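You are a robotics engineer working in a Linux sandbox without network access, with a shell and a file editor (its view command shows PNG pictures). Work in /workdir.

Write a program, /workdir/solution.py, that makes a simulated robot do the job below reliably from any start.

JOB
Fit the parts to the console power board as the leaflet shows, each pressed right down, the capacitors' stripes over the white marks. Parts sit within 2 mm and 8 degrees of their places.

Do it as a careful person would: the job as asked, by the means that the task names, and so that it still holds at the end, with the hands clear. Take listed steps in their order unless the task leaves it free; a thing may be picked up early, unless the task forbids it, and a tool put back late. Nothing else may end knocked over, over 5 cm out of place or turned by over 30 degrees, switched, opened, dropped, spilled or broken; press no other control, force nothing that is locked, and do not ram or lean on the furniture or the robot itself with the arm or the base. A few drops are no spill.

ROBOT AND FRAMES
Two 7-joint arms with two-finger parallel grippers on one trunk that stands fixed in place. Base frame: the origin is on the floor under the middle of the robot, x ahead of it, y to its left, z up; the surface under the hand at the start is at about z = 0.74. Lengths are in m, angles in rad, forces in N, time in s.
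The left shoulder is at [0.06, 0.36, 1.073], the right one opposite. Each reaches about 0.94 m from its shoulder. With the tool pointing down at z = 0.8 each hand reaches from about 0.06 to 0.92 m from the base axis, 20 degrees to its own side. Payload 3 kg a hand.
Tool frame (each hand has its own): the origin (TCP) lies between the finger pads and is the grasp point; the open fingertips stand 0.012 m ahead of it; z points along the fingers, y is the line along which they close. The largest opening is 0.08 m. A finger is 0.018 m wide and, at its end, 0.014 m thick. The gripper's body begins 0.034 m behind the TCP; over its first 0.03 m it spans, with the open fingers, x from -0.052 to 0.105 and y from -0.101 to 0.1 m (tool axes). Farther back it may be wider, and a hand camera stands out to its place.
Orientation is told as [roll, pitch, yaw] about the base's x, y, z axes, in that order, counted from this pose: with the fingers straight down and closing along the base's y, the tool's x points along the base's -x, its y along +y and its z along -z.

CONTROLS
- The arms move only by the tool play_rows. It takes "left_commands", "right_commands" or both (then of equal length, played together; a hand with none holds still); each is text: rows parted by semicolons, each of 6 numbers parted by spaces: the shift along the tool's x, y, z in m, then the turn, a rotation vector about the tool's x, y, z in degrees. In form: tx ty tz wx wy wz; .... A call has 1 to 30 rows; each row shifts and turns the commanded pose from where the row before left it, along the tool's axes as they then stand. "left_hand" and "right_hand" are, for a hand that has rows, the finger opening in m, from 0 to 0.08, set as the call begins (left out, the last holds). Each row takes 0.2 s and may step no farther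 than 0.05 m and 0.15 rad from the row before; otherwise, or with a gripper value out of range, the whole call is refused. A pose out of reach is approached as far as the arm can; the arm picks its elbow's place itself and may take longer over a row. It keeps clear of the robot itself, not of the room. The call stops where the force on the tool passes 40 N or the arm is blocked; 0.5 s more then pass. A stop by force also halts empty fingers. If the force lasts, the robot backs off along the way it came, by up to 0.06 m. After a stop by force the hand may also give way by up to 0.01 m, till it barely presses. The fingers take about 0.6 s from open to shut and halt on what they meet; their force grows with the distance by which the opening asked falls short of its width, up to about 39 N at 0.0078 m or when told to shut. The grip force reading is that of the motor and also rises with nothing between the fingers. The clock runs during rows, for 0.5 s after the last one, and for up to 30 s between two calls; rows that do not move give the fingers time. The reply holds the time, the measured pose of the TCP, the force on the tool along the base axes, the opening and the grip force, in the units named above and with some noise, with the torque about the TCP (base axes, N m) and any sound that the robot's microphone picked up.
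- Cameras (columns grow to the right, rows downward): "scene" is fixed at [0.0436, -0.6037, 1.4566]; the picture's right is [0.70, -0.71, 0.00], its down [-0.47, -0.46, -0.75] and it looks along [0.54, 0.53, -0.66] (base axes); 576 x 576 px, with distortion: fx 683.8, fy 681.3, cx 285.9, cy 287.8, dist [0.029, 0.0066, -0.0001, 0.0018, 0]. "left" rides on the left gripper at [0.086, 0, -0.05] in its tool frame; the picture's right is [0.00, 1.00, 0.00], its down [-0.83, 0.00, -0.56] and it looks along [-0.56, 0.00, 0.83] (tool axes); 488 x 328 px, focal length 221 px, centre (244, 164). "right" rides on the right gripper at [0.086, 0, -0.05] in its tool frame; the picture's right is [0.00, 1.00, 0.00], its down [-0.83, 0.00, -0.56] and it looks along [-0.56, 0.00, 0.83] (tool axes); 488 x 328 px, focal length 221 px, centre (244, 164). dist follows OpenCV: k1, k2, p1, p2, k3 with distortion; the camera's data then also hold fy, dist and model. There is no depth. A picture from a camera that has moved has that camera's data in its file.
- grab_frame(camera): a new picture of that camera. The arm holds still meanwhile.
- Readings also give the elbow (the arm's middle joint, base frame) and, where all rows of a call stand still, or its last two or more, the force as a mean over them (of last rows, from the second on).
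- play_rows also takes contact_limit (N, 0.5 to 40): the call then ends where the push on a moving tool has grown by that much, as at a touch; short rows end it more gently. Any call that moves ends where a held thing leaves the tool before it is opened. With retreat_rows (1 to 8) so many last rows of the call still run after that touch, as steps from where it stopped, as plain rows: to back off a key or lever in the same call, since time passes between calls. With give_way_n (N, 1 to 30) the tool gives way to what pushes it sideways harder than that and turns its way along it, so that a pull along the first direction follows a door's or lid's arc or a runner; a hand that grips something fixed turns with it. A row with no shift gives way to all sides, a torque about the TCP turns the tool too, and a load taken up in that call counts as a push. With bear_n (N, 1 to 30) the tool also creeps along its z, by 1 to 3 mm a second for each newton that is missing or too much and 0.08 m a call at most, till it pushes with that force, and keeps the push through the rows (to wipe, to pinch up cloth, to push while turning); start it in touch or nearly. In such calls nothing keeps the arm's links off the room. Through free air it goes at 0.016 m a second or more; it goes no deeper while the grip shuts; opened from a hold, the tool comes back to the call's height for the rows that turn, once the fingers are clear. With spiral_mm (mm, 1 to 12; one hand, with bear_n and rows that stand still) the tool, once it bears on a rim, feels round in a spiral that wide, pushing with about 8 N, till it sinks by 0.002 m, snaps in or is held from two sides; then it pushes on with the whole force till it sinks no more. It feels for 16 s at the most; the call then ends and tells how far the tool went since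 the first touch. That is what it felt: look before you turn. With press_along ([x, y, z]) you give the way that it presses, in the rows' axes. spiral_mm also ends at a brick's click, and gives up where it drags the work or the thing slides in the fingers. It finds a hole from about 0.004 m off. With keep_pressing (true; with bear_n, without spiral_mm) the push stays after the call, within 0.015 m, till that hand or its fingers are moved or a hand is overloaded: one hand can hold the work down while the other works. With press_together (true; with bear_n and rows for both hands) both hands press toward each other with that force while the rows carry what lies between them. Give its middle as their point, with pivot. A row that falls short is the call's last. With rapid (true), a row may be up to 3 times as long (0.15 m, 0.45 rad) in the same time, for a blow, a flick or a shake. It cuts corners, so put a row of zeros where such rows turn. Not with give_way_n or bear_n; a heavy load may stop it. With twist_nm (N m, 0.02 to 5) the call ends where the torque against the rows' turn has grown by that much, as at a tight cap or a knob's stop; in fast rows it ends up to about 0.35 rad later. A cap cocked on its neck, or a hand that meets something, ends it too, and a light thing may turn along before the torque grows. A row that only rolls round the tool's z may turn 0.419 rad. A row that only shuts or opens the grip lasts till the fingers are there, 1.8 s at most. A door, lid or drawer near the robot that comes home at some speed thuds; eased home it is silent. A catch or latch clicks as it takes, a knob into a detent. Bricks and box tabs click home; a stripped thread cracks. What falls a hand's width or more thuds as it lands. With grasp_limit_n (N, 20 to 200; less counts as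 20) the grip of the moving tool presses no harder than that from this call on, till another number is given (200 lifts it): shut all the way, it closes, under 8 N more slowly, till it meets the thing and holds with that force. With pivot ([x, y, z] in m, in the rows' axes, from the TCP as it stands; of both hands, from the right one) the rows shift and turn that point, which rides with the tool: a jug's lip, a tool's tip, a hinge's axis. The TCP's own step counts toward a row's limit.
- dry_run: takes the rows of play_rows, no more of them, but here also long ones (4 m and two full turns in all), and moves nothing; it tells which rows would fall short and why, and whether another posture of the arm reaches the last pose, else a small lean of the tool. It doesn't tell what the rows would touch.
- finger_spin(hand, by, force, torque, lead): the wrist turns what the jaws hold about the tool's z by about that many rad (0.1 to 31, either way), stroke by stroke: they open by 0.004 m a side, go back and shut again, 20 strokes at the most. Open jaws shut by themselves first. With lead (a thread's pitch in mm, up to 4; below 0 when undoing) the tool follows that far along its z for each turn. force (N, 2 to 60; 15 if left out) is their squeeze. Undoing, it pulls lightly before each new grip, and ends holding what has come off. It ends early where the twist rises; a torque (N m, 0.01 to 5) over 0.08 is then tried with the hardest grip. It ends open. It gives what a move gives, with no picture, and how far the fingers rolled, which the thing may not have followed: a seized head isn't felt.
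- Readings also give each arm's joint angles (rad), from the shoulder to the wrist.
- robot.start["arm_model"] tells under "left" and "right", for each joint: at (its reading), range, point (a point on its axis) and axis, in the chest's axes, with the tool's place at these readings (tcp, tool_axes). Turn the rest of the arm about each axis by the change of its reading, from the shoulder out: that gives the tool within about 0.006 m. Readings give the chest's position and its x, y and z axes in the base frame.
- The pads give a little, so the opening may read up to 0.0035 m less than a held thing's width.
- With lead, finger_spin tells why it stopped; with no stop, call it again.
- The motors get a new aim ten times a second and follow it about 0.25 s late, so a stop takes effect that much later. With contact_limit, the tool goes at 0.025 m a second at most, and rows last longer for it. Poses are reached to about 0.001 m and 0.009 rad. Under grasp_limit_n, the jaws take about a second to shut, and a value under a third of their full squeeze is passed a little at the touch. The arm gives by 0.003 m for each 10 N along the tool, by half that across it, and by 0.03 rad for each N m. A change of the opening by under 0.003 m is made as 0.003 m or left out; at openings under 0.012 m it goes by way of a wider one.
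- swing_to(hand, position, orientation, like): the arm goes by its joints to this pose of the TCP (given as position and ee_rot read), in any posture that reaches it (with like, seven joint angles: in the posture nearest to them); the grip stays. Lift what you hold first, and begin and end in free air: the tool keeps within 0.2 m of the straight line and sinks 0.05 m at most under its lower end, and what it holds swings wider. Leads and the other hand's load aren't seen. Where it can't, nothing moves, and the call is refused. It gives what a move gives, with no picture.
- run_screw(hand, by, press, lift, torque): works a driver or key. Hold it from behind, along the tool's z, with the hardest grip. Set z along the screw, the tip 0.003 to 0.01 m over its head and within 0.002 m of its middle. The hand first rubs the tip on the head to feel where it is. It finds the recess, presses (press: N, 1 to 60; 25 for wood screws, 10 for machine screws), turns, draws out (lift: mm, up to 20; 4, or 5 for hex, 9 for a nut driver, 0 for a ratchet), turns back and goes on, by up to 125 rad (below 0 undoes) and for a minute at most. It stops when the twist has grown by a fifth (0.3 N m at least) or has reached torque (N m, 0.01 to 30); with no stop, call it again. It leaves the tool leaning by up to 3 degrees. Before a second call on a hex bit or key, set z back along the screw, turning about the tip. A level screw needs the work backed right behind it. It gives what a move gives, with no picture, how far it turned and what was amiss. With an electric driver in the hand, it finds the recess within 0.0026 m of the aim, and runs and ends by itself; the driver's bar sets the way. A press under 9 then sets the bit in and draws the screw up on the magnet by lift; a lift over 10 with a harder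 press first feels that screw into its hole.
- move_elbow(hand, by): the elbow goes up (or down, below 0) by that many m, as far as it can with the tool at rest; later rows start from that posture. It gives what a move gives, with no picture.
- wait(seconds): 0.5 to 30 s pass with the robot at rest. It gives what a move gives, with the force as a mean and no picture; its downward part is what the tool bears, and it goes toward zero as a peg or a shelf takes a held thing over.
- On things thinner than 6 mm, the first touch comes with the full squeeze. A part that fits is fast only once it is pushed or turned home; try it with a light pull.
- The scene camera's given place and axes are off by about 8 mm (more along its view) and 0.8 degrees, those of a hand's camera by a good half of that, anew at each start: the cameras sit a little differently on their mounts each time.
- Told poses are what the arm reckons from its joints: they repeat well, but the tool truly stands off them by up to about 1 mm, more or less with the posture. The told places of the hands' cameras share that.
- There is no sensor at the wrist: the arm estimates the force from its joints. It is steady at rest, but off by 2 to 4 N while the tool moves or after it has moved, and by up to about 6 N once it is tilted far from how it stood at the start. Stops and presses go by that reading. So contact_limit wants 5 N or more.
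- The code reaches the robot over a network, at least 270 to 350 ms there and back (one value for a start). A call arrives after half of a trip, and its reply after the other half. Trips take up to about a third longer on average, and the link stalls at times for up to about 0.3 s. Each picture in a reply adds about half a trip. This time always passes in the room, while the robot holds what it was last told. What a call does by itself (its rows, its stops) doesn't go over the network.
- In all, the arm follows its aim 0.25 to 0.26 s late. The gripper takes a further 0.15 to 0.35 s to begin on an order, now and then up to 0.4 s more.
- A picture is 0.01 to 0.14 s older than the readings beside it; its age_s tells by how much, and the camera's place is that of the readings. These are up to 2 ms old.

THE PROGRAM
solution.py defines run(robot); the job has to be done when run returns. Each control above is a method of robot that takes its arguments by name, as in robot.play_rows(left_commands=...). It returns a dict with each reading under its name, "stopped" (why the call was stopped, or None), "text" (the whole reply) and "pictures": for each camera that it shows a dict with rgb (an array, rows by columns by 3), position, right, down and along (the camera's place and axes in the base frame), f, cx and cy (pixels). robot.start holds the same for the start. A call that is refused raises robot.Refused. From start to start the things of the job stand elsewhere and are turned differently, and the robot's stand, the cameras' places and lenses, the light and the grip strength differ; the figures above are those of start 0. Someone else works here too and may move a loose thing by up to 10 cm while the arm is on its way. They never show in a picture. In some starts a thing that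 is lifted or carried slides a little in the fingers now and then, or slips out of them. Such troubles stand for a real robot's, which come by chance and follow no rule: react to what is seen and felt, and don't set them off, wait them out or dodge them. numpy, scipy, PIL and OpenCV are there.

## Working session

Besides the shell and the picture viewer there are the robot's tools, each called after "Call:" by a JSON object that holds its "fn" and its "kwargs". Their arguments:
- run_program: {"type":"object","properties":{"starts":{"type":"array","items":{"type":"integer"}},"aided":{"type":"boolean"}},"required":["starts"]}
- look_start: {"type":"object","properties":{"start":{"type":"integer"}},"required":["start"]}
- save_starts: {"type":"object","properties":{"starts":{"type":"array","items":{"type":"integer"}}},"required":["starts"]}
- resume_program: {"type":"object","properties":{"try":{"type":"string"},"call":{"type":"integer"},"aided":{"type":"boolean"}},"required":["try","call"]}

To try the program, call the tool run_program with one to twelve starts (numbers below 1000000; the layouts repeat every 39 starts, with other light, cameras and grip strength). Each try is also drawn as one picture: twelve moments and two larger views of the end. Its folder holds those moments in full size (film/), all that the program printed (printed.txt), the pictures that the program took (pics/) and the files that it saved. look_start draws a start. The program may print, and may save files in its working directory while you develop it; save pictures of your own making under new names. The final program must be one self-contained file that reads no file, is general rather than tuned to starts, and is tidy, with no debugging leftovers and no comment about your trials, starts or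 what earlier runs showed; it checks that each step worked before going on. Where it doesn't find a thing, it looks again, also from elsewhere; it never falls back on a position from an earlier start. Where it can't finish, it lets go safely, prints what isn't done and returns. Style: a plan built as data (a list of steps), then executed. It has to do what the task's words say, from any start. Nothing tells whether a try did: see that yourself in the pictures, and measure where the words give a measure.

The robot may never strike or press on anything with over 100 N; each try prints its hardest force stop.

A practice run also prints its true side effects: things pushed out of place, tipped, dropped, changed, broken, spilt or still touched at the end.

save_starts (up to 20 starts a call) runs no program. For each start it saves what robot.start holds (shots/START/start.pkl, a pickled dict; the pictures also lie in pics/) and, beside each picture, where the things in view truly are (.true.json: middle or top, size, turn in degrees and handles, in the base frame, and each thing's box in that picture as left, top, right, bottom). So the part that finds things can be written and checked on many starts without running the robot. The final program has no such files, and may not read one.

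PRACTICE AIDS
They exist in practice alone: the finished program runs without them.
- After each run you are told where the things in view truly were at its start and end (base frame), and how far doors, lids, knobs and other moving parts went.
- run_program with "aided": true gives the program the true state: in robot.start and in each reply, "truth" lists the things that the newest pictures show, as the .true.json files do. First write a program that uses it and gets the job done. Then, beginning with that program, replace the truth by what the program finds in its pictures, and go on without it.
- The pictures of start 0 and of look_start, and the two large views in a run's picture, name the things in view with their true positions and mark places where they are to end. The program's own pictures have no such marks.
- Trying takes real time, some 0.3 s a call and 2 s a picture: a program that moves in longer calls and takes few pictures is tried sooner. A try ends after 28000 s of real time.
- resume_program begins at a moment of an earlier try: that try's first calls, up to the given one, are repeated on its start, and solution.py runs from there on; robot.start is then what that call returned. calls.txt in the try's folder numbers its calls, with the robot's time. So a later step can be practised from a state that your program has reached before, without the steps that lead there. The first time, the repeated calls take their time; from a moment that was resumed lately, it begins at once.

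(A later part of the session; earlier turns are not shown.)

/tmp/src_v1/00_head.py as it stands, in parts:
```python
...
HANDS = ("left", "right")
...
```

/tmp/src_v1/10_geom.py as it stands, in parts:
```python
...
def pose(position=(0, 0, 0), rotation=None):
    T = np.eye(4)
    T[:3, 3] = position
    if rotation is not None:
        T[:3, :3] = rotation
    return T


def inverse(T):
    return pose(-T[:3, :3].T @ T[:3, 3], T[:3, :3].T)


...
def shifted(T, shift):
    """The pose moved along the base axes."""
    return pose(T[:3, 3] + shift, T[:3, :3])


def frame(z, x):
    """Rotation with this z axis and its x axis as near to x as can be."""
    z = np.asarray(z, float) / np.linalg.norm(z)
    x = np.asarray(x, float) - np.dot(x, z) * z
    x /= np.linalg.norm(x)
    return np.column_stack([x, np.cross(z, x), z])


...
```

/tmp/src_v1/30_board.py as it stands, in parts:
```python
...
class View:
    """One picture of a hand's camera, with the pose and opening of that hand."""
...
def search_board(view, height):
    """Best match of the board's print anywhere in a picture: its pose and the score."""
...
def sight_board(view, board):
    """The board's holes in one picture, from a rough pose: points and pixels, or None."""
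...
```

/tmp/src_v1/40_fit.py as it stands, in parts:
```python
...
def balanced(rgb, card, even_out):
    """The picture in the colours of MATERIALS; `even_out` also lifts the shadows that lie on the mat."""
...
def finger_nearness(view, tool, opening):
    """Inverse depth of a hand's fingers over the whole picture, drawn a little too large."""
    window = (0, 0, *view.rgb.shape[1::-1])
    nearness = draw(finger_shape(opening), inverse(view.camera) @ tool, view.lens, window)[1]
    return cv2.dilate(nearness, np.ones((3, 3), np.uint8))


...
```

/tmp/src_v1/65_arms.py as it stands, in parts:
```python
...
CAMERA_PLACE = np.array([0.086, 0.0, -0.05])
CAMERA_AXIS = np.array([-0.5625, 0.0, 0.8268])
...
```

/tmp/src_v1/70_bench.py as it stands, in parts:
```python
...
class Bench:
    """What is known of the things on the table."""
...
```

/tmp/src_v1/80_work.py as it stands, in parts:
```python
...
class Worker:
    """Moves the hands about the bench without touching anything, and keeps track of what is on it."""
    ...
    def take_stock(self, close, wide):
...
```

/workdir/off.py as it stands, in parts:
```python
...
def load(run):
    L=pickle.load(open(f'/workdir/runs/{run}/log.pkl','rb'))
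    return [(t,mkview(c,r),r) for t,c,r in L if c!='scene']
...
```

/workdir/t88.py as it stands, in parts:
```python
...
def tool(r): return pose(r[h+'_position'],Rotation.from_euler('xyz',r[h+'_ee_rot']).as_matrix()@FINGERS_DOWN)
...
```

View /workdir/v/a.png

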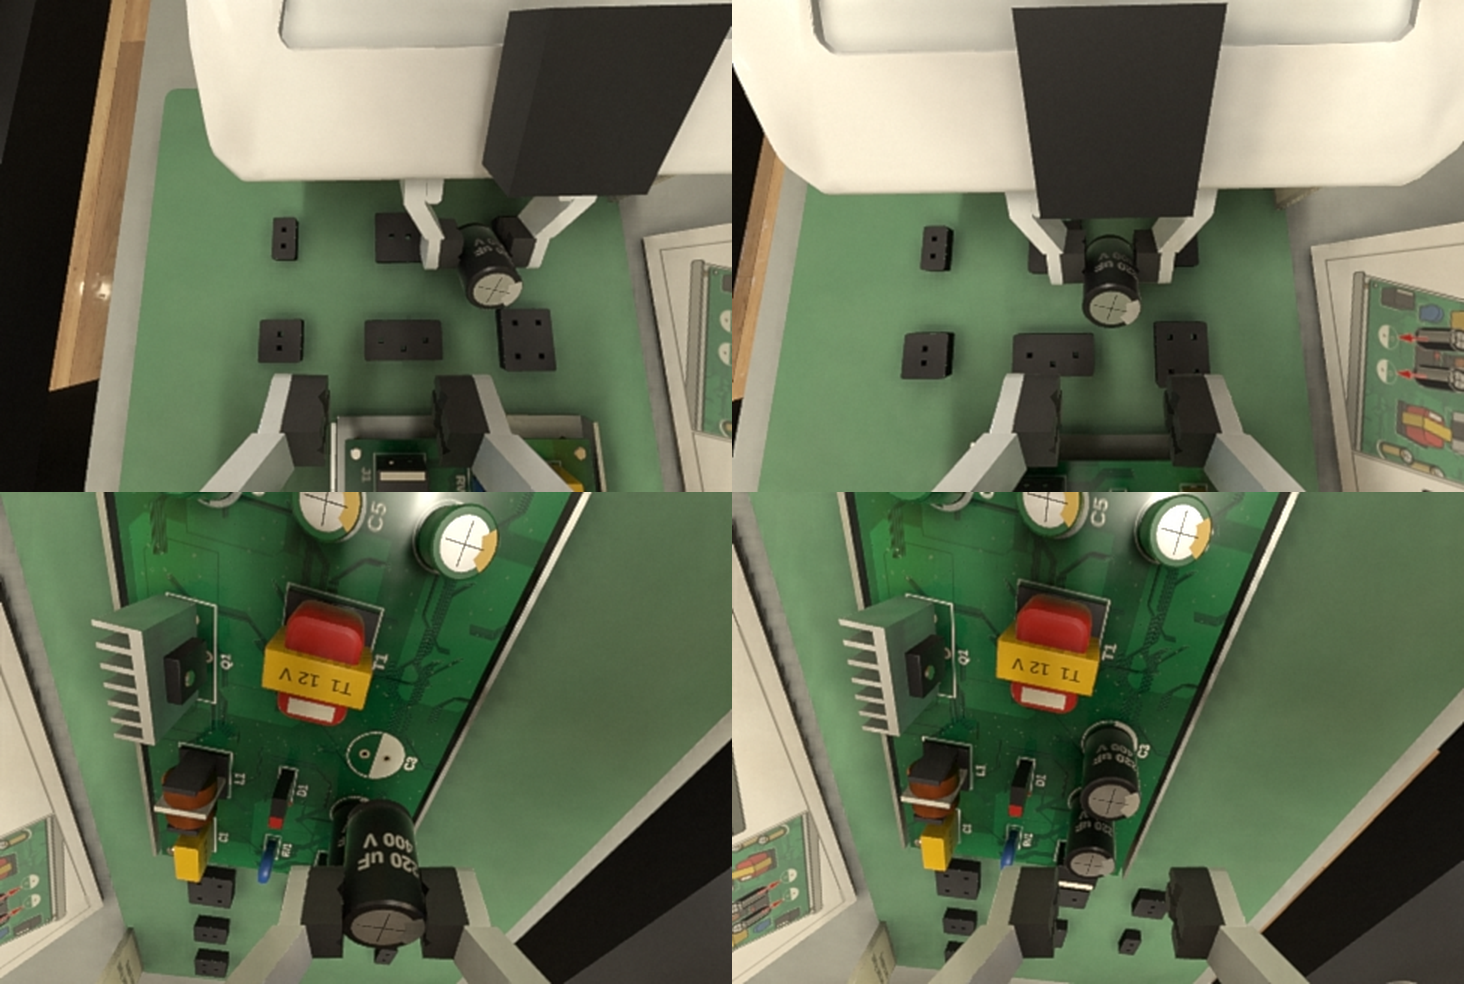

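```bash
cd /workdir && cat src/80_work.py src/99_run.py; sed -n 1,120p src/65_arms.py
```

```text
# ----------------------------------------------------------------------- travelling and looking

# Views of the board for calibrating a camera: pitch and yaw of the tool, and distance.
CALIBRATION_VIEWS = ((0, 0, 0.21), (12, 70, 0.17), (5, 0, 0.14), (12, -70, 0.17), (25, 0, 0.19))
# Views that cover the table: camera place beside the tray's middle, pitch of the tool.
SURVEY_VIEWS = {
    "left": ((0.0, 0.0, 12), (-0.17, 0.0, 12), (-0.34, 0.02, 12), (-0.34, -0.13, 25), (-0.17, -0.13, 25)),
    "right": ((0.0, -0.13, 25), (0.17, -0.13, 25), (0.34, -0.13, 25), (0.34, 0.02, 12), (0.17, 0.0, 12)),
}
TABLE_REGION = ((0.0, 0.04), (0.456, 0.22))
FINGER_BIAS = np.array([0.9, 0.0, -0.1]) * MM


class Worker:
    """Moves the hands about the bench without touching anything, and keeps track of what is on it."""

    def __init__(self, robot):
        self.rig = Rig(robot)
        self.arms = list(self.rig.arms.values())
        self.bench = None
        self.errand = None          # the arm that travelled last, and its goal
        self.setbacks = 0           # moves that went wrong on the way to the present footprint

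    def surroundings(self, arm):
        """What a hand has to keep clear of: the other hand, and the things on the bench once they are known."""
        other = self.rig.other(arm)
        return [other.solids().at(other.tool)] + ([self.bench.obstacles()] if self.bench else [])

    def route(self, arm, goal, opening=None):
        """A path to a pose that keeps clear of everything, or None."""
        start, body, groups = arm.aim, arm.solids(), self.surroundings(arm)
        if opening is not None:
            body += finger_solids(max(opening, arm.opening), min(opening, arm.opening))
        rooms = [np.clip(gaps(body, [start, goal], group).min() - 1 * MM, -5 * MM, 20 * MM) for group in groups]
        detours = [()]
        if self.bench:
            table, front = self.bench.tray[2, 3], self.bench.tray[0, 3] - 0.03
            for height in (table + 0.10, table + 0.17):
                up, down = (shifted(T, max(0.0, height - T[2, 3]) * Z) for T in (start, goal))
                back, forth = (shifted(T, min(0.0, front - T[0, 3]) * X) for T in (up, down))
                detours += [(down,), (up,), (up, down), (up, forth, down), (up, back, down), (up, back, forth, down)]
            out, lead = (T @ pose(-0.07 * Z) for T in (start, goal))
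            hub = pose((max(0.5, front), 0.2 * arm.side, table + 0.22), pointing())
            detours += [(out,), (lead,), (out, lead), (hub,), (hub, lead), (out, hub), (out, hub, lead), (up, hub, down)]
        tried = set()
        for share, corners in itertools.product((1.0, 0.4), detours):
            path, joints, last = [], arm.joints, start
            for corner in (*corners, goal):
                if distance(last, corner) < 1e-6 and angle_between(last, corner) < 0.01:
                    continue
                plain = [(0, yaw_change(last, corner), joints)] if share < 1 else []
                for _, yaw, joints in arm.ways_round(joints, last, corner) or plain:
                    fine = sweep(last, corner, yaw, 0.012, 6)
                    if all(gaps(body, fine, group).min() >= min(room, share * room) for group, room in zip(groups, rooms)):
                        path += [*sweep(last, corner, yaw), corner]
                        last = corner
                        break
                else:
                    break
            else:
                path = path[:-1] or [goal]
                outline = np.round(path, 3).tobytes()
                if outline not in tried and self.rig.can_follow(arm, path):
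                    return path
                tried.add(outline)
                if len(tried) == 8:
                    break
        return None

    def go(self, arm, goal, opening=None):
        """Travel to a pose in free air; the other hand, if empty, first gets out of the way."""
        other = self.rig.other(arm)
        if not other.load and (other.side * (other.tool[1, 3] - goal[1, 3]) < 0.36 or other.side * other.tool[1, 3] < 0.2):
            self.park(other)
        if abs(arm.joints[2]) > (1.5 if arm.load else 1.1):
            self.park(arm)
        try:
            self.travel(arm, goal, opening)
        except NoWay:
            if distance(arm.tool, arm.park) < 0.02:
                raise
            self.park(arm)
            self.travel(arm, goal, opening)

    def park(self, arm):
        """Take a hand to its own side and bring its arm into an easy posture."""
        for _ in range(3):
            try:
                if distance(arm.tool, arm.park) > 0.02:
                    self.travel(arm, arm.park, None if arm.load else OPEN)
            except NoWay:
                self.back_off(arm)
            if self.rig.unwind(arm):
                return
            self.unfold_wrist(arm)

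    def unfold_wrist(self, arm):
        """If there is room, bend a wrist that has folded the wrong way to the right side, and then turn it back."""
        bent = np.r_[arm.joints[:5], max(arm.joints[5], 0.6), arm.joints[6]]
        path = arm.chain.poses(arm.joints, bent) + arm.chain.poses(bent, np.r_[bent[:4], arm.rest[4:]])
        if all(gaps(arm.solids(), path, group).min() > 20 * MM for group in self.surroundings(arm)):
            self.rig.play(arm, path)
            trace("  unfolded", arm.tool[:3, 3] * 1e3, arm.joints)  # DBG

    def back_off(self, arm):
        """Take a hand up and to its own side, as far as its joints let it go, until it has room to swing."""
        def room(path):
            return min(gaps(arm.solids(), path, group).min() for group in self.surroundings(arm))

        for stiff_wrist, elbow_lift in ((True, 0.1), (False, -0.2), (True, 0.1)):
            x, y, z = arm.aim[:3, 3]
            goals = [(min(x, 0.5), y + arm.side * aside, np.clip(z + 0.1, 0.97, 1.05)) for aside in (0.14, 0.07, 0.0)]
            goals = [pose(goal, arm.chain.carried(arm.joints, goal) if stiff_wrist else arm.aim[:3, :3]) for goal in goals]
            path = max((straight(arm.aim, goal, 0.015, 3.0) for goal in goals), key=room)
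            if room(path) < min(5 * MM, room([arm.aim]) - 1 * MM):
                continue
            self.rig.play(arm, path, contact_limit=2 * TOUCH)
            trace("  backed off", arm.tool[:3, 3] * 1e3, arm.joints)  # DBG
            if arm.tool[2, 3] > 0.915:
                return
            self.rig.lift_elbow(arm, elbow_lift)
        raise NoWay(f"the {arm.hand} hand cannot get away")

    def travel(self, arm, goal, opening=None):
        self.errand = arm, goal
        path = self.route(arm, goal, opening)
        if path is None:
            raise NoWay(f"no clear way for the {arm.hand} hand")
        self.rig.move(arm, path, opening)

    def recover(self):
        """Get both hands up into free air."""
        for arm in self.arms:
            if self.bench and gaps(arm.solids(), arm.tool, self.bench.obstacles())[0] < 10 * MM:
                with suppress(Trouble):
                    self.rig.play(arm, straight(arm.aim, shifted(arm.aim, 0.05 * Z), 0.01))

    def look_from(self, arm, goal):
        """A picture from a pose, or None if the hand cannot get there."""
        if np.isinf(arm.strain_at(goal)):
            return None
        if self.bench and gaps(arm.solids() + finger_solids(OPEN), goal, self.bench.obstacles())[0] < 12 * MM:
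            return None
        load = arm.load
        try:
            self.go(arm, goal, None if load else OPEN)
        except Trouble:
            trace("  no view:", __import__("sys").exc_info()[1])  # DBG
            if arm.load is not load:
                raise
            self.recover()
            return None
        return self.rig.look(arm)

    def look_around(self, arm, point, yaw, distances, count=2):
        """Pictures of a point from different sides, as near to either side of this yaw as there is room."""
        views, sights = [], []
        first = 1 if nearest_turn(yaw_and_lean(arm.aim)[0], yaw) > yaw else -1
        offsets = (55, -55, 30, -30, 90, -90, 0, 130, -130, 180)
        viewers = [arm] if arm.load else [arm, self.rig.other(arm)]
        for apart, viewer, away, aside, offset in itertools.product((27, 15), viewers, distances, (0, 0.4, -0.4), offsets):
            rotation = pointing(yaw + first * offset + (0, 40, -20, 80, 20)[self.setbacks % 5])
            goal = viewpoint(point + aside * away * rotation[:, 1], away, rotation)
            sight = apply(goal, CAMERA_PLACE) - point
            sight /= np.linalg.norm(sight)
            if len(views) == count or len(sights) == count + 3:
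                break
            if all(sight @ taken < np.cos(np.radians(apart)) for taken in sights) and (view := self.look_from(viewer, goal)):
                views += self.bench.best_views([self.bench.backdrop(view)], point)
                sights.append(sight)
        return views

    def survey(self, arm, yaw=0):
        """Pictures of this arm's half of the table."""
        views = [self.look_from(arm, viewpoint(apply(self.bench.tray, (u, v, 0.25)), 0, pointing(yaw, pitch)))
                 for u, v, pitch in SURVEY_VIEWS[arm.hand]]
        return [view for view in views if view]

    def find_board(self):
        """Search for the board, from one place after another."""
        for x, y in ((0.42, 0.0), (0.36, -0.2), (0.36, 0.2), (0.46, 0.0)):
            arm = self.rig.arms["left" if y >= 0 else "right"]
            view = self.look_from(arm, pose((x, y, 1.0), pointing()))
            if view:
                board, score = search_board(view, 0.765)
                if score > 0.35 and (sighting := sight_board(view, board)):
                    position, x_axis = sighting[2][:3, 3], sighting[2][:3, 0]
                    return pose((*position[:2], board[2, 3]), frame(Z, x_axis))
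        raise Trouble("the board is nowhere to be seen")

    def get_bearings(self):
        """Find the board, calibrate the cameras on it and map the table."""
        for arm in self.arms:
            self.rig.move(arm, straight(arm.aim, shifted(arm.aim, (min(0.0, 0.45 - arm.aim[0, 3]), 0, 0.02))))
        self.bench = Bench(self.find_board())
        board = self.bench.board
        close, wide = [], []
        for arm in self.arms:
            close += [self.look_from(arm, viewpoint(apply(board, (0, -0.01, 0)), away, pointing(yaw, pitch)))
                      for pitch, yaw, away in CALIBRATION_VIEWS]
            wide += self.survey(arm)
        self.take_stock([view for view in close if view], wide)

    def take_stock(self, close, wide):
        board = self.bench.board
        sightings = [(view, *sighting[:2]) for view in close + wide[::3] if (sighting := sight_board(view, board))]
        for arm in self.arms:
            if sum(view.hand == arm.hand for view, _, _ in sightings) < 2:
                raise Trouble(f"the {arm.hand} camera did not make out the board")
            arm.card = mat_colour([view for view in close + wide if view.hand == arm.hand])
            _state["cards"][arm.hand] = arm.card  # DBG
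        for view in close + wide:
            view.colours = balanced(view.rgb, self.rig.arms[view.hand].card, True)
        fingers, told = {}, {arm.hand: arm.eye for arm in self.arms}
        for _ in range(2):
            board, eyes, offsets = calibrate(sightings, board, told, fingers)
            fingers = fingers or {hand: grasp_point([view for view in close if view.hand == hand], eyes[hand]) for hand in HANDS}
        for arm in self.arms:
            arm.eye, arm.offset = eyes[arm.hand], offsets[arm.hand]
            arm.tool = arm.aim = shifted(arm.tool, arm.offset)
        for view in close + wide:
            view.tool = shifted(view.tool, offsets[view.hand])
            view.camera = view.tool @ eyes[view.hand]
            view.hidden = finger_nearness(view, view.tool, view.opening)
        trace("board", board[:3, 3] * 1e3, np.degrees(to_vector(board)[3:]), len(sightings), [(to_vector(inverse(told[h]) @ eyes[h]) * 1e3, offsets[h] * 1e3) for h in HANDS])  # DBG
        self.bench = Bench(pose(board[:3, 3], frame(Z, board[:3, 0])))
        self.bench.locate_tray(wide)
        self.bench.locate_leaflet(wide)
        trace("tray", to_vector(inverse(board) @ self.bench.tray) * 1e3, "leaflet", to_vector(inverse(board) @ self.bench.leaflet) * 1e3)  # DBG
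        self.bench.discover([self.bench.backdrop(view) for view in close + wide], *TABLE_REGION)


def grasp_point(views, eye):
    """Where a hand's fingers show its grasp point to be, in the frame of its camera."""
    seen = []
    for view in views:
        bare = replace(view, camera=eye, hidden=np.zeros_like(view.hidden))
        T, _ = fit_shape(finger_shape(view.opening), np.eye(4), [bare], (3, 3, 3, 0.01, 0.01, 0.01), stages=(2, 2, 1, 1, 0, 0))
        seen.append(apply(inverse(eye) @ T, -FINGER_BIAS))
    return np.median(seen, 0)


# ----------------------------------------------------------------------------------- the plan

PLAN = [
    ("get_bearings",),
    ("fit", "J2"), ("fit", "J1"),
    ("fit", "C1"), ("fit", "RV1"),
    ("fit", "D1"),
    ("fit", "L1"),
    ("fit", "T1"),
    ("fit", "C5"), ("fit", "C4"), ("fit", "C6"),
    ("fit", "Q1"),
    ("fit", "C2"), ("fit", "C3"),
    ("stand_clear",),
]


def run(robot):
    fitter = Fitter(robot)
    try:
        for skill, *arguments in PLAN:
            getattr(fitter, skill)(*arguments)
    except FAULTS as trouble:
        left = [place for skill, *places in PLAN for place in places if not fitter.bench or place not in fitter.bench.fitted]
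        print(f"Stopped, as {trouble}. Not fitted: {', '.join(left) or 'nothing'}.")
        with suppress(*FAULTS):
            fitter.stand_clear()
        trace("GAVE UP", trouble)  # DBG

# --------------------------------------------------------------------------------------- arms

OPEN = 0.08
TOUCH = 7.0                 # N, the least push that the arms tell from their own noise
GIVE = 0.15 * MM            # by which an arm yields to each newton across its tool, and twice that along it
CAMERA_PLACE = np.array([0.086, 0.0, -0.05])
CAMERA_AXIS = np.array([-0.5625, 0.0, 0.8268])


class Trouble(Exception):
    """A step did not go as planned."""


class NoWay(Trouble):
    """There is no clear path that the arm can follow."""


FAULTS = (Trouble, ValueError, IndexError, cv2.error)       # the others come of pictures that make no sense


class Chain:
    """The joints of one arm, to tell beforehand what it can reach."""

    def __init__(self, model, chest):
        self.zero = np.array(model["at"])
        self.low, self.high = np.transpose(model["range"])
        self.low[3] = 0.5
        self.points = apply(chest, model["point"])
        self.axes = np.array(model["axis"]) @ chest[:3, :3].T
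        self.axes /= np.linalg.norm(self.axes, axis=1, keepdims=True)
        self.home = chest @ pose(model["tcp"], frame(model["tool_axes"][2], model["tool_axes"][0]))

    def forward(self, joints):
        """The tool's pose and its Jacobian."""
        R, shift = np.eye(3), np.zeros(3)
        axes, points = np.empty((2, 7, 3))
        for i, angle in enumerate(joints - self.zero):
            axes[i], points[i] = R @ self.axes[i], R @ self.points[i] + shift
            R = R @ cv2.Rodrigues(self.axes[i] * angle)[0]
            shift = points[i] - R @ self.points[i]
        T = pose(shift, R) @ self.home
        return T, np.vstack([np.cross(axes, T[:3, 3] - points).T, axes.T])

    def follow(self, joints, path):
        """The joint angles at the end of a path of poses, or None if the arm cannot follow it."""
        for goal in path:
            for _ in range(8):
                T, J = self.forward(joints)
                error = np.r_[goal[:3, 3] - T[:3, 3], cv2.Rodrigues(goal[:3, :3] @ T[:3, :3].T)[0].ravel()]
                if np.linalg.norm(error) < 4e-3:
                    break
                ease = np.clip(np.minimum(joints - self.low, self.high - joints) / 0.4, 0.15, 1)
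                pull = -0.15 * joints * (np.arange(7) == 2)
                step = pull + ease * (J.T @ np.linalg.solve((J * ease) @ J.T + 2e-4 * np.eye(6), error - J @ pull))
                joints = np.clip(joints + step / max(1, np.abs(step).max() / 0.5), self.low + 0.06, self.high - 0.06)
            else:
                return None
        return joints

    def carried(self, joints, point):
        """The tool's orientation after shoulder and elbow alone have taken it to a point, the wrist off its stops."""
        for _ in range(8):
            joints = np.clip(joints, self.low + 0.15, self.high - 0.15)
            T, J = self.forward(joints)
            joints[:4] += J[:3, :4].T @ np.linalg.solve(J[:3, :4] @ J[:3, :4].T + 0.01 * np.eye(3), point - T[:3, 3])
        return T[:3, :3]

    def poses(self, joints, goal):
        """The poses through which the tool goes when all joints turn evenly to other angles."""
        count = int(np.abs(goal - joints).sum() / 0.1) + 1
        return [self.forward(angles)[0] for angles in np.linspace(joints, goal, count + 1)[1:]]

    def strain(self, joints):
        """From 0 in an easy posture to about 1 at the end of a joint's range."""
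        room = np.minimum(joints - self.low, self.high - joints) / np.r_[np.full(6, 0.5), 0.25]
        return np.sum(np.clip(1 - room, 0, 1) ** 2) + max(0.0, abs(joints[2]) - 0.8)


def yaw_and_lean(T):
    """A tool's orientation as a turn about the vertical (degrees) and a lean (rotation vector)."""
    axis = np.cross(-Z, T[:3, 2])
    lean = axis * np.arctan2(np.linalg.norm(axis), -T[2, 2]) / max(np.linalg.norm(axis), 1e-9)
    level = cv2.Rodrigues(-lean)[0] @ T[:3, :3] @ FINGERS_DOWN
    return np.degrees(np.arctan2(level[1, 0], level[0, 0])), lean


def nearest_turn(angle, near):
    return near + (angle - near + 180) % 360 - 180


def yaw_change(start, goal):
    return nearest_turn(yaw_and_lean(goal)[0] - yaw_and_lean(start)[0], 0)


def straight(start, goal, stride=0.035, twist=7.0):
    """Poses along the straight way to a goal, the start left out."""
    count = int(max(1, np.ceil(distance(start, goal) / stride), np.ceil(angle_between(start, goal) / twist)))
    return [between(start, goal, (i + 1) / count) for i in range(count)]


def sweep(start, goal, yaw, stride=0.035, twist=7.0):
    """Poses along the straight way to a goal on which the tool turns by that many degrees about the vertical."""
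    (first, lean), (_, last_lean) = yaw_and_lean(start), yaw_and_lean(goal)
    turning = np.hypot(yaw, np.degrees(np.linalg.norm(last_lean - lean)))
    count = int(max(1, np.ceil(distance(start, goal) / stride), np.ceil(turning / twist)))
    return [pose(start[:3, 3] + share * (goal[:3, 3] - start[:3, 3]),
                 cv2.Rodrigues(lean + share * (last_lean - lean))[0] @ pointing(first + share * yaw))
            for share in np.arange(1, count + 1) / count]


class Arm:
    """One arm: its newest readings, its aim, its camera's calibration and what it holds."""

    def __init__(self, hand, start):
        self.hand = hand
        self.side = SIDE[hand]
        self.chain = Chain(start["arm_model"][hand], pose(start["chest position"], np.transpose(start["chest axes"])))
        self.park = pose((0.50, 0.45 * self.side, 1.01), pointing())
        self.offset = np.zeros(3)   # of the tool from where the readings put it
```

```bash
cd /workdir && sed -n 120,284p src/65_arms.py; grep -n "class View" -A42 src/30_board.py; cat runs/049_start245/pics/862_right.json | head -40; ls runs/049_start245/pics | grep png | sort -n | tr '\n' ' ' | cut -c1-2600
```

```text
        self.offset = np.zeros(3)   # of the tool from where the readings put it
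        self.card = None
        self.load = None            # the part that it holds, posed in the tool frame
        self.span = OPEN            # the opening at which the fingers met that part
        self.misses = 0             # moves that went wrong since it took that part
        self.mishaps = []           # poses at which a move went wrong
        self.read(start)
        self.aim = self.tool
        picture = start["pictures"][hand]
        self.eye = inverse(self.tool) @ pose(picture["position"], frame(picture["along"], picture["right"]))
        self.rest = self.chain.follow(self.joints, straight(self.tool, self.park))

    def read(self, reply):
        rotation = Rotation.from_euler("xyz", reply[f"{self.hand}_ee_rot"]).as_matrix() @ FINGERS_DOWN
        self.tool = pose(reply[f"{self.hand}_position"] + self.offset, rotation)
        self.joints = np.array(reply[f"{self.hand}_joint angles"])
        self.opening = reply[f"{self.hand}_opening"]
        self.force = np.array(reply[f"{self.hand}_contact_force"])

    def solids(self):
        """The hand with its load, in the tool frame."""
        hand = HAND_BODY + finger_solids(self.opening)
        return hand + part_solids(self.load.name).at(self.load.pose) if self.load else hand

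    def bearing(self, T):
        x, y, _ = T[:3, 3] - self.chain.points[0]
        return np.degrees(np.arctan2(y, x))

    def ways_round(self, joints, start, goal):
        """The turns about the vertical by which the tool can get to a goal, easiest first: (strain, degrees, joints)."""
        short, ways = yaw_change(start, goal), []
        for yaw in (short, short - np.copysign(360, short)):
            wrist = joints[6] + self.side * np.radians(yaw - self.bearing(goal) + self.bearing(start))
            if self.chain.low[6] - 0.8 < wrist < self.chain.high[6] + 0.8:
                end = self.chain.follow(joints, sweep(start, goal, yaw, 0.12, 25))
                ways += [] if end is None else [(self.chain.strain(end), yaw, end)]
        return sorted(ways, key=lambda way: way[0] + 0.0005 * abs(way[1]))

    def strain_at(self, goal):
        """How awkward a pose is for this arm; infinite if it is out of reach or too far on the other's side."""
        across = -self.side * apply(goal, -0.1 * Z)[1]
        if across > 0.22:
            return np.inf
        joints = self.rest.copy()
        joints[0] -= self.side * np.radians(self.bearing(goal) - self.bearing(self.park))
        ways = self.ways_round(joints, self.chain.forward(joints)[0], goal)
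        return ways[0][0] + 2 * max(0.0, across) if ways else np.inf

    def bad_luck(self, goal):
        """How often something went wrong at about this pose."""
        return sum(distance(T, goal) < 0.075 and angle_between(T, goal) < 11 for T in self.mishaps)

    def rows(self, path):
        """A path from the present aim in the robot's notation."""
        steps = (to_vector(inverse(last) @ goal) for last, goal in zip([self.aim, *path], path))
        text = "; ".join(" ".join(f"{value:.6f}" for value in (*step[:3], *np.degrees(step[3:]))) for step in steps)
        return {f"{self.hand}_commands": text}


class Rig:
    """The robot: moves along lists of poses, works the fingers and takes pictures."""

    def __init__(self, robot):
        self.robot = robot
        self.arms = {hand: Arm(hand, robot.start) for hand in HANDS}
        self.missing = None         # the name of a part that went missing, and where it was last known to be
        self.snapped = False        # a part was heard to snap home

    def other(self, arm):
        return self.arms[OTHER[arm.hand]]

    def take(self, reply):
        self.snapped |= "snap" in reply["text"]
        for arm in self.arms.values():
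            arm.read(reply)
            if distance(arm.tool, arm.aim) > 6 * MM or angle_between(arm.tool, arm.aim) > 2.5:
                arm.aim = arm.tool
        for arm in self.arms.values():
            if arm.load and arm.opening < 0.5 * arm.span:
                self.missing = arm.load.name, arm.tool[:3, 3]
                arm.load, arm.aim = None, arm.tool
                raise Trouble(f"the part slipped out of the {arm.hand} hand")
        return reply

    def play(self, arm, path, opening=None, **options):
        """Send the tool through the poses, one row each, and return the last reply."""
        if opening is not None:
            options[f"{arm.hand}_hand"] = float(np.clip(opening, 0, OPEN))
        for first in range(0, len(path), 30):
            rows, arm.aim = arm.rows(path[first:first + 30]), path[first:first + 30][-1]
            try:
                reply = self.take(self.robot.play_rows(**rows, **options))
            except self.robot.Refused as refusal:
                arm.aim = arm.tool
                raise Trouble(f"the robot refused a move: {refusal}") from refusal
            if reply["stopped"] or "bear_n" in options or arm.aim is arm.tool:
                arm.aim = arm.tool
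                break
        return reply

    def can_follow(self, arm, path):
        text = self.robot.dry_run(**arm.rows(path[::-int(np.ceil(len(path) / 30))][::-1]))["text"]
        if text != "every row is in reach": trace("  dry:", text[text.find("("):][:150])  # DBG
        return "would" not in text

    def unwind(self, arm):
        """Swing an arm that stands in free air into its easy posture at its parking place; False if there is no way."""
        if np.abs(arm.joints - arm.rest).max() > 0.35:
            try:
                self.take(self.robot.swing_to(hand=arm.hand, position=list(arm.park[:3, 3]), orientation=[0, 0, 0],
                                              like=list(arm.rest)))
            except self.robot.Refused:
                return False
            arm.aim = arm.tool
        return True

    def lift_elbow(self, arm, by):
        with suppress(self.robot.Refused):
            self.take(self.robot.move_elbow(hand=arm.hand, by=by))

    def move(self, arm, path, opening=None, **options):
        """Follow a path through free air and make sure that the tool got to its end."""
        reply = self.play(arm, [*path, path[-1]], opening, **options)
        if reply["stopped"]:
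            raise Trouble(f"the {arm.hand} arm was stopped: {reply['stopped']}")
        if distance(arm.tool, path[-1]) > 6 * MM or angle_between(arm.tool, path[-1]) > 2.5:
            raise Trouble(f"the {arm.hand} arm fell short of its goal")

    def slide(self, arm, goal, stride=0.01, **options):
        self.move(arm, straight(arm.aim, goal, stride), **options)

    def settle(self, arm, goal):
        """Take out what friction in the joints has left between the tool and a pose close by."""
        for _ in range(2):
            if distance(arm.tool, goal) > 0.6 * MM or angle_between(arm.tool, goal) > 0.5:
                before = to_vector(inverse(goal) @ arm.tool)  # DBG
                arm.aim = arm.tool
                self.play(arm, [goal])
                trace("    settle", before * [1e3, 1e3, 1e3, 57, 57, 57], to_vector(inverse(goal) @ arm.tool) * [1e3, 1e3, 1e3, 57, 57, 57])  # DBG

    def ease_off(self, arm):
        """Take back a push that the tool has kept up, until it barely presses."""
        for _ in range(3):
            if arm.force[2] > TOUCH:
                self.play(arm, [shifted(arm.tool, 2 * GIVE * arm.force[2] * Z)] * 2)
                trace("    eased", arm.tool[:3, 3] * 1e3, arm.force)  # DBG
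                arm.aim = arm.tool

    def grip(self, arm, opening):
        """Set the fingers and wait until they are there."""
        self.play(arm, [arm.aim] * 5, opening)

    def look(self, arm, even_out=True):
        picture = self.robot.grab_frame(camera=arm.hand)["pictures"][arm.hand]
        view = View(arm.hand, picture["rgb"], np.array([picture["f"], picture["cx"], picture["cy"]]),
                    arm.tool @ arm.eye, arm.tool, arm.opening)
        view.hidden = finger_nearness(view, view.tool, view.opening)
        if arm.card is not None:
            view.colours = balanced(view.rgb, arm.card, even_out)
        return view


def viewpoint(target, away, rotation):
    """The tool pose, so turned, at which its camera looks straight at a point from that far away."""
    return pose(target - rotation @ (CAMERA_PLACE + away * CAMERA_AXIS), rotation)
6:class View:
7-    """One picture of a hand's camera, with the pose and opening of that hand."""
8-    hand: str
9-    rgb: np.ndarray
10-    lens: np.ndarray            # f, cx, cy
11-    camera: np.ndarray
12-    tool: np.ndarray
13-    opening: float
14-    colours: np.ndarray = None  # the picture without the camera's cast
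15-    hidden: np.ndarray = None   # inverse depth of what may stand in front of a part
16-    ground: np.ndarray = None   # which of GROUNDS each pixel shows where no part lies
17-    dim: float = 1.0            # how much darker than usual a part may show, as under a hand
18-
19-    def project(self, points, camera=None):
20-        """Pixels of base-frame points, and their depths."""
21-        local = apply(inverse(self.camera if camera is None else camera), points)
22-        depth = np.maximum(local[..., 2], 1e-3)
23-        return self.lens[0] * local[..., :2] / depth[..., None] + self.lens[1:], local[..., 2]
24-
25-    def sample(self, image, points):
26-        """The image's values at base-frame points, and whether each point is in the picture."""
27-        pixels, depths = self.project(points)
28-        limits = np.array(image.shape[1::-1]) - 1
29-        inside = np.all((pixels > 0) & (pixels < limits), -1) & (depths > 0.02)
30-        at = np.clip(np.round(pixels), 0, limits).astype(int)
31-        inside &= self.hidden[at[..., 1], at[..., 0]] * depths < 1
32-        return image[at[..., 1], at[..., 0]], inside
33-
34-    def flat(self, image, plane, centre, half, step):
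35-        """The image as it falls on the z = 0 plane of a pose: columns along x, rows along y."""
36-        size = np.round(2 * np.asarray(half) / step).astype(int) + 1
37-        warp = self.warp(plane, np.subtract(centre, half), step)
38-        return cv2.warpPerspective(image, warp, tuple(size), flags=cv2.INTER_LINEAR | cv2.WARP_INVERSE_MAP)
39-
40-    def warp(self, plane, corner, step):
41-        """The homography from a grid on the z = 0 plane of a pose to the picture."""
42-        f, cx, cy = self.lens
43-        grid = np.array([[step, 0, corner[0]], [0, step, corner[1]], [0, 0, 1]])
44-        return np.array([[f, 0, cx], [0, f, cy], [0, 0, 1]]) @ (inverse(self.camera) @ plane)[:3, [0, 1, 3]] @ grid
45-
46-
47-def print_of_board(centre, half, step, angle=0.0):
48-    """The board's white print and the rims of its holes, drawn round a point of it."""
{"position": [0.5747, -0.3232, 0.9313], "right": [-0.9964, -0.0854, -0.0002], "down": [-0.0709, 0.8263, 0.5588], "along": [-0.0475, 0.5567, -0.8293], "f": 220.8, "cx": 244.0, "cy": 164.0, "age_s": 0.095}000_left.png 000_right.png 000_scene.png 008_left.png 012_left.png 015_left.png 019_left.png 022_left.png 026_left.png 029_left.png 032_left.png 036_left.png 040_left.png 043_left.png 049_right.png 053_right.png 056_right.png 060_right.png 063_right.png 067_right.png 070_right.png 074_right.png 077_right.png 081_right.png 088_left.png 091_left.png 095_left.png 111_right.png 114_right.png 130_right.png 138_right.png 145_left.png 148_left.png 162_left.png 167_left.png 184_left.png 189_left.png 194_left.png 206_left.png 209_left.png 212_left.png 217_left.png 221_left.png 237_left.png 240_left.png 243_left.png 255_right.png 258_right.png 273_right.png 283_right.png 286_right.png 289_right.png 292_right.png 308_right.png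 312_right.png 315_right.png 326_left.png 330_left.png 345_left.png 355_left.png 358_left.png 361_left.png 364_left.png 377_left.png 384_left.png 390_right.png 393_right.png 397_right.png 409_right.png 420_right.png 426_left.png 429_left.png 432_left.png 443_right.png 446_right.png 460_right.png 470_right.png 473_right.png 476_right.png 479_right.png 490_right.png 493_right.png 497_right.png 500_right.png 503_right.png 506_right.png 517_left.png 521_left.png 533_left.png 542_left.png 545_left.png 550_left.png 554_left.png 567_left.png 571_left.png 574_left.png 587_left.png 590_left.png 593_left.png 596_left.png 599_left.png 603_left.png 617_right.png 620_right.png 638_right.png 648_right.png 653_left.png 657_left.png 662_left.png 676_left.png 679_left.png 682_left.png 695_right.png 698_right.png 715_right.png 725_right.png 728_right.png 731_right.png 743_right.png 746_right.png 750_right.png 762_left.png 765_left.png 779_left.png 787_left.png 790_left.png 794_left.png 799_left.png 811_right.png 814_right.png 828_right.png 838_right.png 842_right.png 846_right.png 849_right.png 862_right.png 865_right.png 868_right.png 871_left.png 874_left.png 878_left.png 891_right.png 894_right.png 908_right.png 918_right.png 925_left.png 928_left.png 931_left.png 934_left.png 937_left.png 942_right.png 945_right.png 948_right.png 951_right.png 954_right.png 959_left.png 963_left.png 966_left.png 969_left.png 972_left.png 976_left.png 979_left.png 984_right.png 987_right.png 990_right.png 993_right.png 996_right.png 1001_left.png 1004_left.png 1007_left.png 1010_left.png 1013_left.png 1016_left.png 1019_left.png 1022_left.png 1027_right.png 1030_right.png 1033_right.png 1037_right.png 1040_right.png 1045_left.png 1049_left.png 1053_left.png 1056_left.png 1059_left.png 1062_left.png 1065_left.png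 1071_right.png 1074_right.png 1077_right.png 1080_right.png 108
```

```bash
cd /workdir && cat off.py; head -c 900 runs/049_start245/calls.txt; grep -n "large capacitor" -B1 -A10 src/20_models.py | head -70
```

```text
import pickle, time, sys
from core import *
import core
np.set_printoptions(precision=2,suppress=True,linewidth=170)
def mkview(c,r):
    p=r['pictures'][c]; rd=r['read']
    R=np.column_stack([p['right'],p['down'],p['along']]); u,_,vt=np.linalg.svd(R)
    told=pose(p['position'],u@vt)
    tool=pose(rd[c+'_position'],Rotation.from_euler('xyz',rd[c+'_ee_rot']).as_matrix()@FINGERS_DOWN)
    return View(c,p['rgb'],np.array([p['f'],p['cx'],p['cy']]),told,tool,rd[c+'_opening'])
def load(run):
    L=pickle.load(open(f'/workdir/runs/{run}/log.pkl','rb'))
    return [(t,mkview(c,r),r) for t,c,r in L if c!='scene']
def calib(L,verbose=False):
    V=[v for t,v,r in L if t=='board']
    t0=time.time(); board,sc=search_board(V[0],0.765)
    if verbose: print('search',board[:3,3]*1e3,np.degrees(np.arctan2(board[1,0],board[0,0])),sc,time.time()-t0)
    S=[]
    for v in V:
        s=sight_board(v,board)
        if s: S.append((v,s[0],s[1]))
        if verbose: print(v.hand,s and (len(s[0]),s[2][:3,3]*1e3,np.std(v.project(apply(s[2],s[0]))[0]-s[1]).round(2)))
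    if verbose: print(time.time()-t0)
    board,m=calibrate(S,board)
    for t,v,r in L: v.camera=v.told@m[v.hand]
    for h in HANDS:
        if any(v.hand==h for v in V):
            card=mat_colour([v for v in V if v.hand==h])
            for t,v,r in L:
                if v.hand==h: v.colours=balanced(v.rgb,card,True)
    if verbose: print('board',board[:3,3]*1e3,np.degrees(to_vector(board)[3:]),{h:to_vector(x)*[1e3,1e3,1e3,57.3,57.3,57.3] for h,x in m.items()},time.time()-t0)
    return board,m,S
def overlay(v,items,centre,half=50,sc=4,plain=False):
    u=np.round(v.project(centre)[0]).astype(int); x0,y0=u[0]-half,u[1]-half
    M=np.array([[sc,0,(0.5-x0)*sc-0.5],[0,sc,(0.5-y0)*sc-0.5]],float)
    im=cv2.warpAffine(v.rgb,M,(2*half*sc,2*half*sc),flags=cv2.INTER_CUBIC)
    im=(255*(im/255.)**0.7).astype(np.uint8)[...,::-1].copy()
    if not plain:
      for shape,T in items:
        lab,_=draw(shape,inverse(v.camera)@T,v.lens,(x0,y0,2*half,2*half),sc)
        e=(lab!=np.roll(lab,1,0))|(lab!=np.roll(lab,1,1))
        im[e]=(0.35*im[e]+0.65*np.array((255,0,255))).astype(np.uint8)
    return cv2.rotate(im,cv2.ROTATE_180)
def sheet(ims,n,name='v/a.png'):
    ims=list(ims)
    while len(ims)%n: ims.append(np.zeros_like(ims[0]))
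    cv2.imwrite('/workdir/'+name,np.vstack([np.hstack(ims[i:i+n]) for i in range(0,len(ims),n)]))
def readlog(run):
    out=[]
    with open(f'/workdir/runs/{run}/log.pkl','rb') as f:
        while True:
            try: out.append(pickle.load(f))
            except EOFError: return out
def unpack(r):
    r=dict(r); r['pictures']={c:{**p,'rgb':cv2.imdecode(p['rgb'],1)} for c,p in r.get('pictures',{}).items()}
    return r
class Replay:
    class Refused(Exception): pass
    def __init__(s,run,strict=True):
        s.log=readlog(run); s.start=unpack(s.log[0][2]); s.i=0; s.strict=strict
    def __getattr__(s,name):
        def call(**a):
            s.i+=1
            if s.i>=len(s.log): raise KeyboardInterrupt('end of log')
            n,b,r=s.log[s.i]
            if n!=name or (s.strict and a!=b): raise KeyboardInterrupt(f'diverged at {s.i}: {n} {str(b)[:100]} / {name} {str(a)[:100]}')
            if 'refused' in r: raise s.Refused(r['refused'])
            return unpack(r)
        return call
def views_of(run):
    out=[];last=None
    for i,(n,a,r) in enumerate(readlog(run)):
        if n=='grab_frame':
            v=mkview(a['camera'],{**unpack(r),'read':last}); v.call=i; out.append(v)
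        elif 'left_position' in r: last=r
    return out
def truth_of(run):
    D={}
    for n,a,r in readlog(run):
        for t in r.get('truth',[]):
            old=[k for k in D if k[0]==t['name'] and np.linalg.norm(np.subtract(k[1],t['centre']))<0.015]
            for k in old: del D[k]
            D[t['name'],tuple(t['centre'])]=t
    return list(D.values())
import zlib
def kept(run,tags=None):
    log=readlog(run); out=[]
    with open(f'/workdir/runs/{run}/keep.pkl','rb') as f:
        while True:
            try: tag,call,slim,things=pickle.loads(zlib.decompress(pickle.load(f)))
            except EOFError: return out
            if tags and tag not in tags: continue
            V=[]
            for d in slim:
                c,card,even=d.pop('call'),d.pop('card'),d.pop('even'); d.pop('told',0)
                v=View(**d); v.rgb=cv2.imdecode(log[c][2]['pictures'][v.hand]['rgb'],1); v.hidden=v.hidden.astype(np.float32)
                v.colours=balanced(v.rgb,card,even); v.call=c; v.card=card; v.truth=log[c][2].get('truth'); V.append(v)
            for k,t in things.items():
                if isinstance(t,dict) and 'name' in t: things[k]=mkpart(t)
                elif isinstance(t,dict) and 'board' in t:
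                    B=Bench(t['board']); vars(B).update(t); B.loose=[mkpart(p) for p in t['loose']]; things[k]=B
            out.append((tag,call,V,things))
def mkpart(d): return Part(**{k:v for k,v in d.items() if k in Part.__dataclass_fields__})
def with_jaws(view,opening):
    fingers=finger_shape(opening)
    labels=draw(fingers,inverse(view.camera),view.lens,(0,0,*view.rgb.shape[1::-1]))[0]
    jaws=np.array([0]+[m=="black" for m in fingers.materials],np.uint8)[labels]
    return replace(view,ground=GROUNDS.index("jaw")*cv2.dilate(jaws,np.ones((3,3),np.uint8)))
1 1.3 s play_rows
2 2.9 s play_rows
3 3.2 s dry_run
4 6.3 s play_rows
5 6.6 s dry_run
6 9.8 s play_rows
7 10.1 s grab_frame
8 11.1 s dry_run
9 13.1 s play_rows
10 13.3 s grab_frame
11 13.8 s dry_run
12 17.0 s play_rows
13 17.3 s grab_frame
14 17.7 s dry_run
15 20.9 s play_rows
16 21.2 s grab_frame
17 21.6 s dry_run
18 24.8 s play_rows
19 25.1 s grab_frame
20 25.5 s dry_run
21 28.7 s play_rows
22 29.0 s grab_frame
23 29.4 s dry_run
24 30.8 s play_rows
25 31.1 s grab_frame
26 31.5 s dry_run
27 33.5 s play_rows
28 33.8 s grab_frame
29 34.2 s dry_run
30 36.2 s play_rows
31 36.5 s grab_frame
32 36.9 s dry_run
33 38.9 s play_rows
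34 39.2 s grab_frame
35 39.6 s dry_run
36 41.6 s play_rows
37 41.9 s grab_frame
38 42.4 s dry_run
39 45.1 s play_rows
40 45.4 s dry_run
41 49.2 s play_rows
42 49.5 s grab_frame
43 49.9 s dry_run
44 53.1 s play_rows
45 53.4 s grab_frame
46 53.8 s dry_run
47 57.0 s play155-        ribbed=True, flats=((18, (-2, 9), (0, 32)), (18, (-7, 9), (0, 32)))),
156:    "large capacitor": Kind(
157-        (22, 22, 36), ((0, -5), (0, 5)),
158-        can(11, 36, "black", "stripe", "white print", 41), 0.22, round=True, tumbles=True, pattern=0.3),
159-}
160-
161-# The footprints printed on the board, from the middle of its upper face.
162-PLACES = {
163-    "J2": ("output connector", (99, 2)),
164-    "J1": ("mains connector", (-96, -34)),
165-    "C1": ("film capacitor", (-88, 40)),
166-    "RV1": ("disc varistor", (-90, 4)),
--
173-    "Q1": ("transistor heat sink", (12, 42)),
174:    "C2": ("large capacitor", (-54, -34)),
175:    "C3": ("large capacitor", (-16, -34)),
176-}
177-
178-
179-# The tray, from the middle of its mat: its foam pads (middle, size) and the ticket on it.
180-TRAY_HALF = np.array([0.33, 0.15])
181-MAT_THICKNESS, PAD_HEIGHT, BOARD_HEIGHT = 8 * MM, 9 * MM, 18 * MM
182-PADS = [((-280, 80), (32, 26)), ((-220, 80), (24, 24)), ((-160, 80), (34, 28)), ((160, 80), (24, 24)),
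183-        ((220, 80), (19, 34)), ((-220, 10), (30, 30)), ((-160, 10), (22, 44)), ((160, 10), (42, 38)),
184-        ((220, 10), (30, 30)), ((-220, -60), (26, 14)), ((-160, -60), (24, 24)), ((160, -60), (30, 14)),
185-        ((220, -60), (34, 22))]
```

```bash
cd /workdir && export OMP_NUM_THREADS=1 OPENBLAS_NUM_THREADS=1 && cat build.sh e.sh; cat > rb.py <<'E'
# rebuild views of an unaided run from its pics
from off import *
import json,glob,os
EYE=pose(CAMERA_PLACE,frame(CAMERA_AXIS,Y))
def raw(run):
    V={}
    for f in glob.glob(f'/workdir/runs/{run}/pics/*.png'):
        n,h=os.path.basename(f)[:-4].split('_')
        if h=='scene' or int(n)==0: continue
        p=json.load(open(f[:-4]+'.json'))
        cam=pose(p['position'],frame(p['along'],p['right']))
        v=View(h,cv2.imread(f)[...,::-1].copy(),np.array([p['f'],p['cx'],p['cy']]),cam,cam@inverse(EYE),0.08)
        v.hidden=finger_nearness(v,v.tool,0.08); v.call=int(n); V[int(n)]=v
    return dict(sorted(V.items()))
class A: pass
def stock(V):
    ks=list(V); first=V[ks[0]]
    b,sc=search_board(first,0.765); s=sight_board(first,b)
    board=pose((*s[2][:2,3],b[2,3]),frame(Z,s[2][:3,0]))
    L=[V[k] for k in ks[1:21]]
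    close=L[:5]+L[10:15]; wide=L[5:10]+L[15:20]
    W=Worker.__new__(Worker); W.rig=A(); W.rig.arms={}
    for h in HANDS:
        a=A(); a.hand=h; a.eye=EYE; a.tool=np.eye(4); W.rig.arms[h]=a
    W.arms=list(W.rig.arms.values()); W.bench=Bench(board)
    W.take_stock(close,wide)
    for k in ks[21:]:
        v=V[k]; a=W.rig.arms[v.hand]
        v.tool=shifted(v.tool,a.offset); v.camera=v.tool@a.eye; v.hidden=finger_nearness(v,v.tool,0.08); v.colours=balanced(v.rgb,a.card,True)
    return W.bench
if __name__=='__main__':
    V=raw(sys.argv[1]); B=stock(V)
    print(B.board[:3,3],[(p.name,p.middle*1e3) for p in B.loose])
    ks=[k for k in V if k>=int(sys.argv[2])]
    pickle.dump((vars(B)|{'loose':[]},{k:vars(V[k]) for k in ks}),open(f'/tmp/rb_{sys.argv[1]}.pkl','wb'))
E
time python3 rb.py 049_start245 830; ls runs/049_start245/pics | grep png | sort -n | tr '\n' ' ' | cut -c2500-
```

```text
#!/bin/sh
# core.py: importable offline; solution.py: with harness (dev, plus an optional experiment file) or stripped (final)
cd /workdir; cat src/*.py > core.py; printf '\n\ndef trace(*words):\n    print(*words)\n\n\ndef keep(*a, **k):\n    pass\n\n\n_state = {"cards": {}}\n' >> core.py
if [ "$1" = final ]; then cat src/*.py | grep -v '# DBG' > solution.py; else cat src/*.py harness.py $1 > solution.py; fi
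python3 -c "import core"
#!/bin/sh
cd /workdir; PYTHONPATH=/workdir python3 /tmp/e.py && ./build.sh
board [564.35   9.55 766.95] [ -0.03  -0.03 -90.03] 13 [(array([ 2.3 ,  0.42, -5.62, -2.32, -2.76, -1.65]), array([0.77, 0.04, 0.49])), (array([  4.93,  -1.87,   8.26, -13.35,   6.8 ,   9.35]), array([-0.77, -0.04, -0.49]))]
tray [ -0.01 -40.   -18.     0.01   0.74   0.  ] leaflet [ -0.02 121.2  -26.     0.01   0.74   0.  ]
  spot [448.32 -50.38 756.95] 4 transformer [449.23 -48.42 769.86] 654 0.52 False
  spot [ 628.21 -236.49  756.95] 4 film capacitor [ 628.96 -237.31  754.85] 448 0.69 False
  spot [482.53 327.6  756.95] 3 copper choke [482.42 328.56 759.22] 387 0.44 False
  spot [438.35   1.62 756.95] 4 output connector [436.47   2.29 754.6 ] 316 0.73 False
  spot [466.39  83.61 756.95] 4 transistor heat sink [461.45  86.7  755.66] 831 0.64 False
  spot [496.48 235.59 756.95] 4 large capacitor [498.54 235.3  759.74] 276 0.31 False
  spot [466.47 229.61 756.95] 4 disc varistor [464.26 229.37 767.96] 72 0.37 True
  spot [466.47 229.61 756.95] 4 disc varistor [465.02 229.63 766.2 ] 81 0.43 False
  spot [644.43 155.51 756.95] 4 mains connector [648.78 155.48 757.85] 369 0.57 False
  spot [ 534.18 -284.43  756.95] 3 large capacitor [ 535.52 -283.83  759.55] 352 0.38 False
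  spot [ 580.25 -162.46  756.95] 4 small capacitor [ 581.   -159.77  757.03] 144 0.28 False
  spot [628.49 259.51 756.95] 4 small capacitor [630.68 257.33 756.88] 149 0.29 False
  spot [424.43 159.63 756.95] 4 small capacitor [423.64 154.33 756.75] 155 0.31 False
  spot [ 464.25 -162.39  756.95] 4 bridge rectifier [ 464.18 -150.61  767.44] 45 0.16 True
  spot [ 464.25 -162.39  756.95] 4 bridge rectifier [ 464.11 -150.14  767.84] 44 0.15 False
[0.56 0.01 0.77] [('transformer', array([449.23, -48.42, 769.86])), ('film capacitor', array([ 628.96, -237.31,  754.85])), ('copper choke', array([482.42, 328.56, 759.22])), ('output connector', array([436.47,   2.29, 754.6 ])), ('transistor heat sink', array([461.45,  86.7 , 755.66])), ('large capacitor', array([498.54, 235.3 , 759.74])), ('disc varistor', array([464.26, 229.37, 767.96])), ('mains connector', array([648.78, 155.48, 757.85])), ('large capacitor', array([ 535.52, -283.83,  759.55])), ('small capacitor', array([ 581.  , -159.77,  757.03])), ('small capacitor', array([630.68, 257.33, 756.88])), ('small capacitor', array([423.64, 154.33, 756.75])), ('bridge rectifier', array([ 464.18, -150.61,  767.44]))]
_left.png 1062_left.png 1065_left.png 1071_right.png 1074_right.png 1077_right.png 1080_right.png 1083_right.png 1088_left.png 1092_left.png 1095_left.png 1100_right.png 1104_right.png 
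real	0m27.499s
user	0m26.335s
sys	0m0.897s
```

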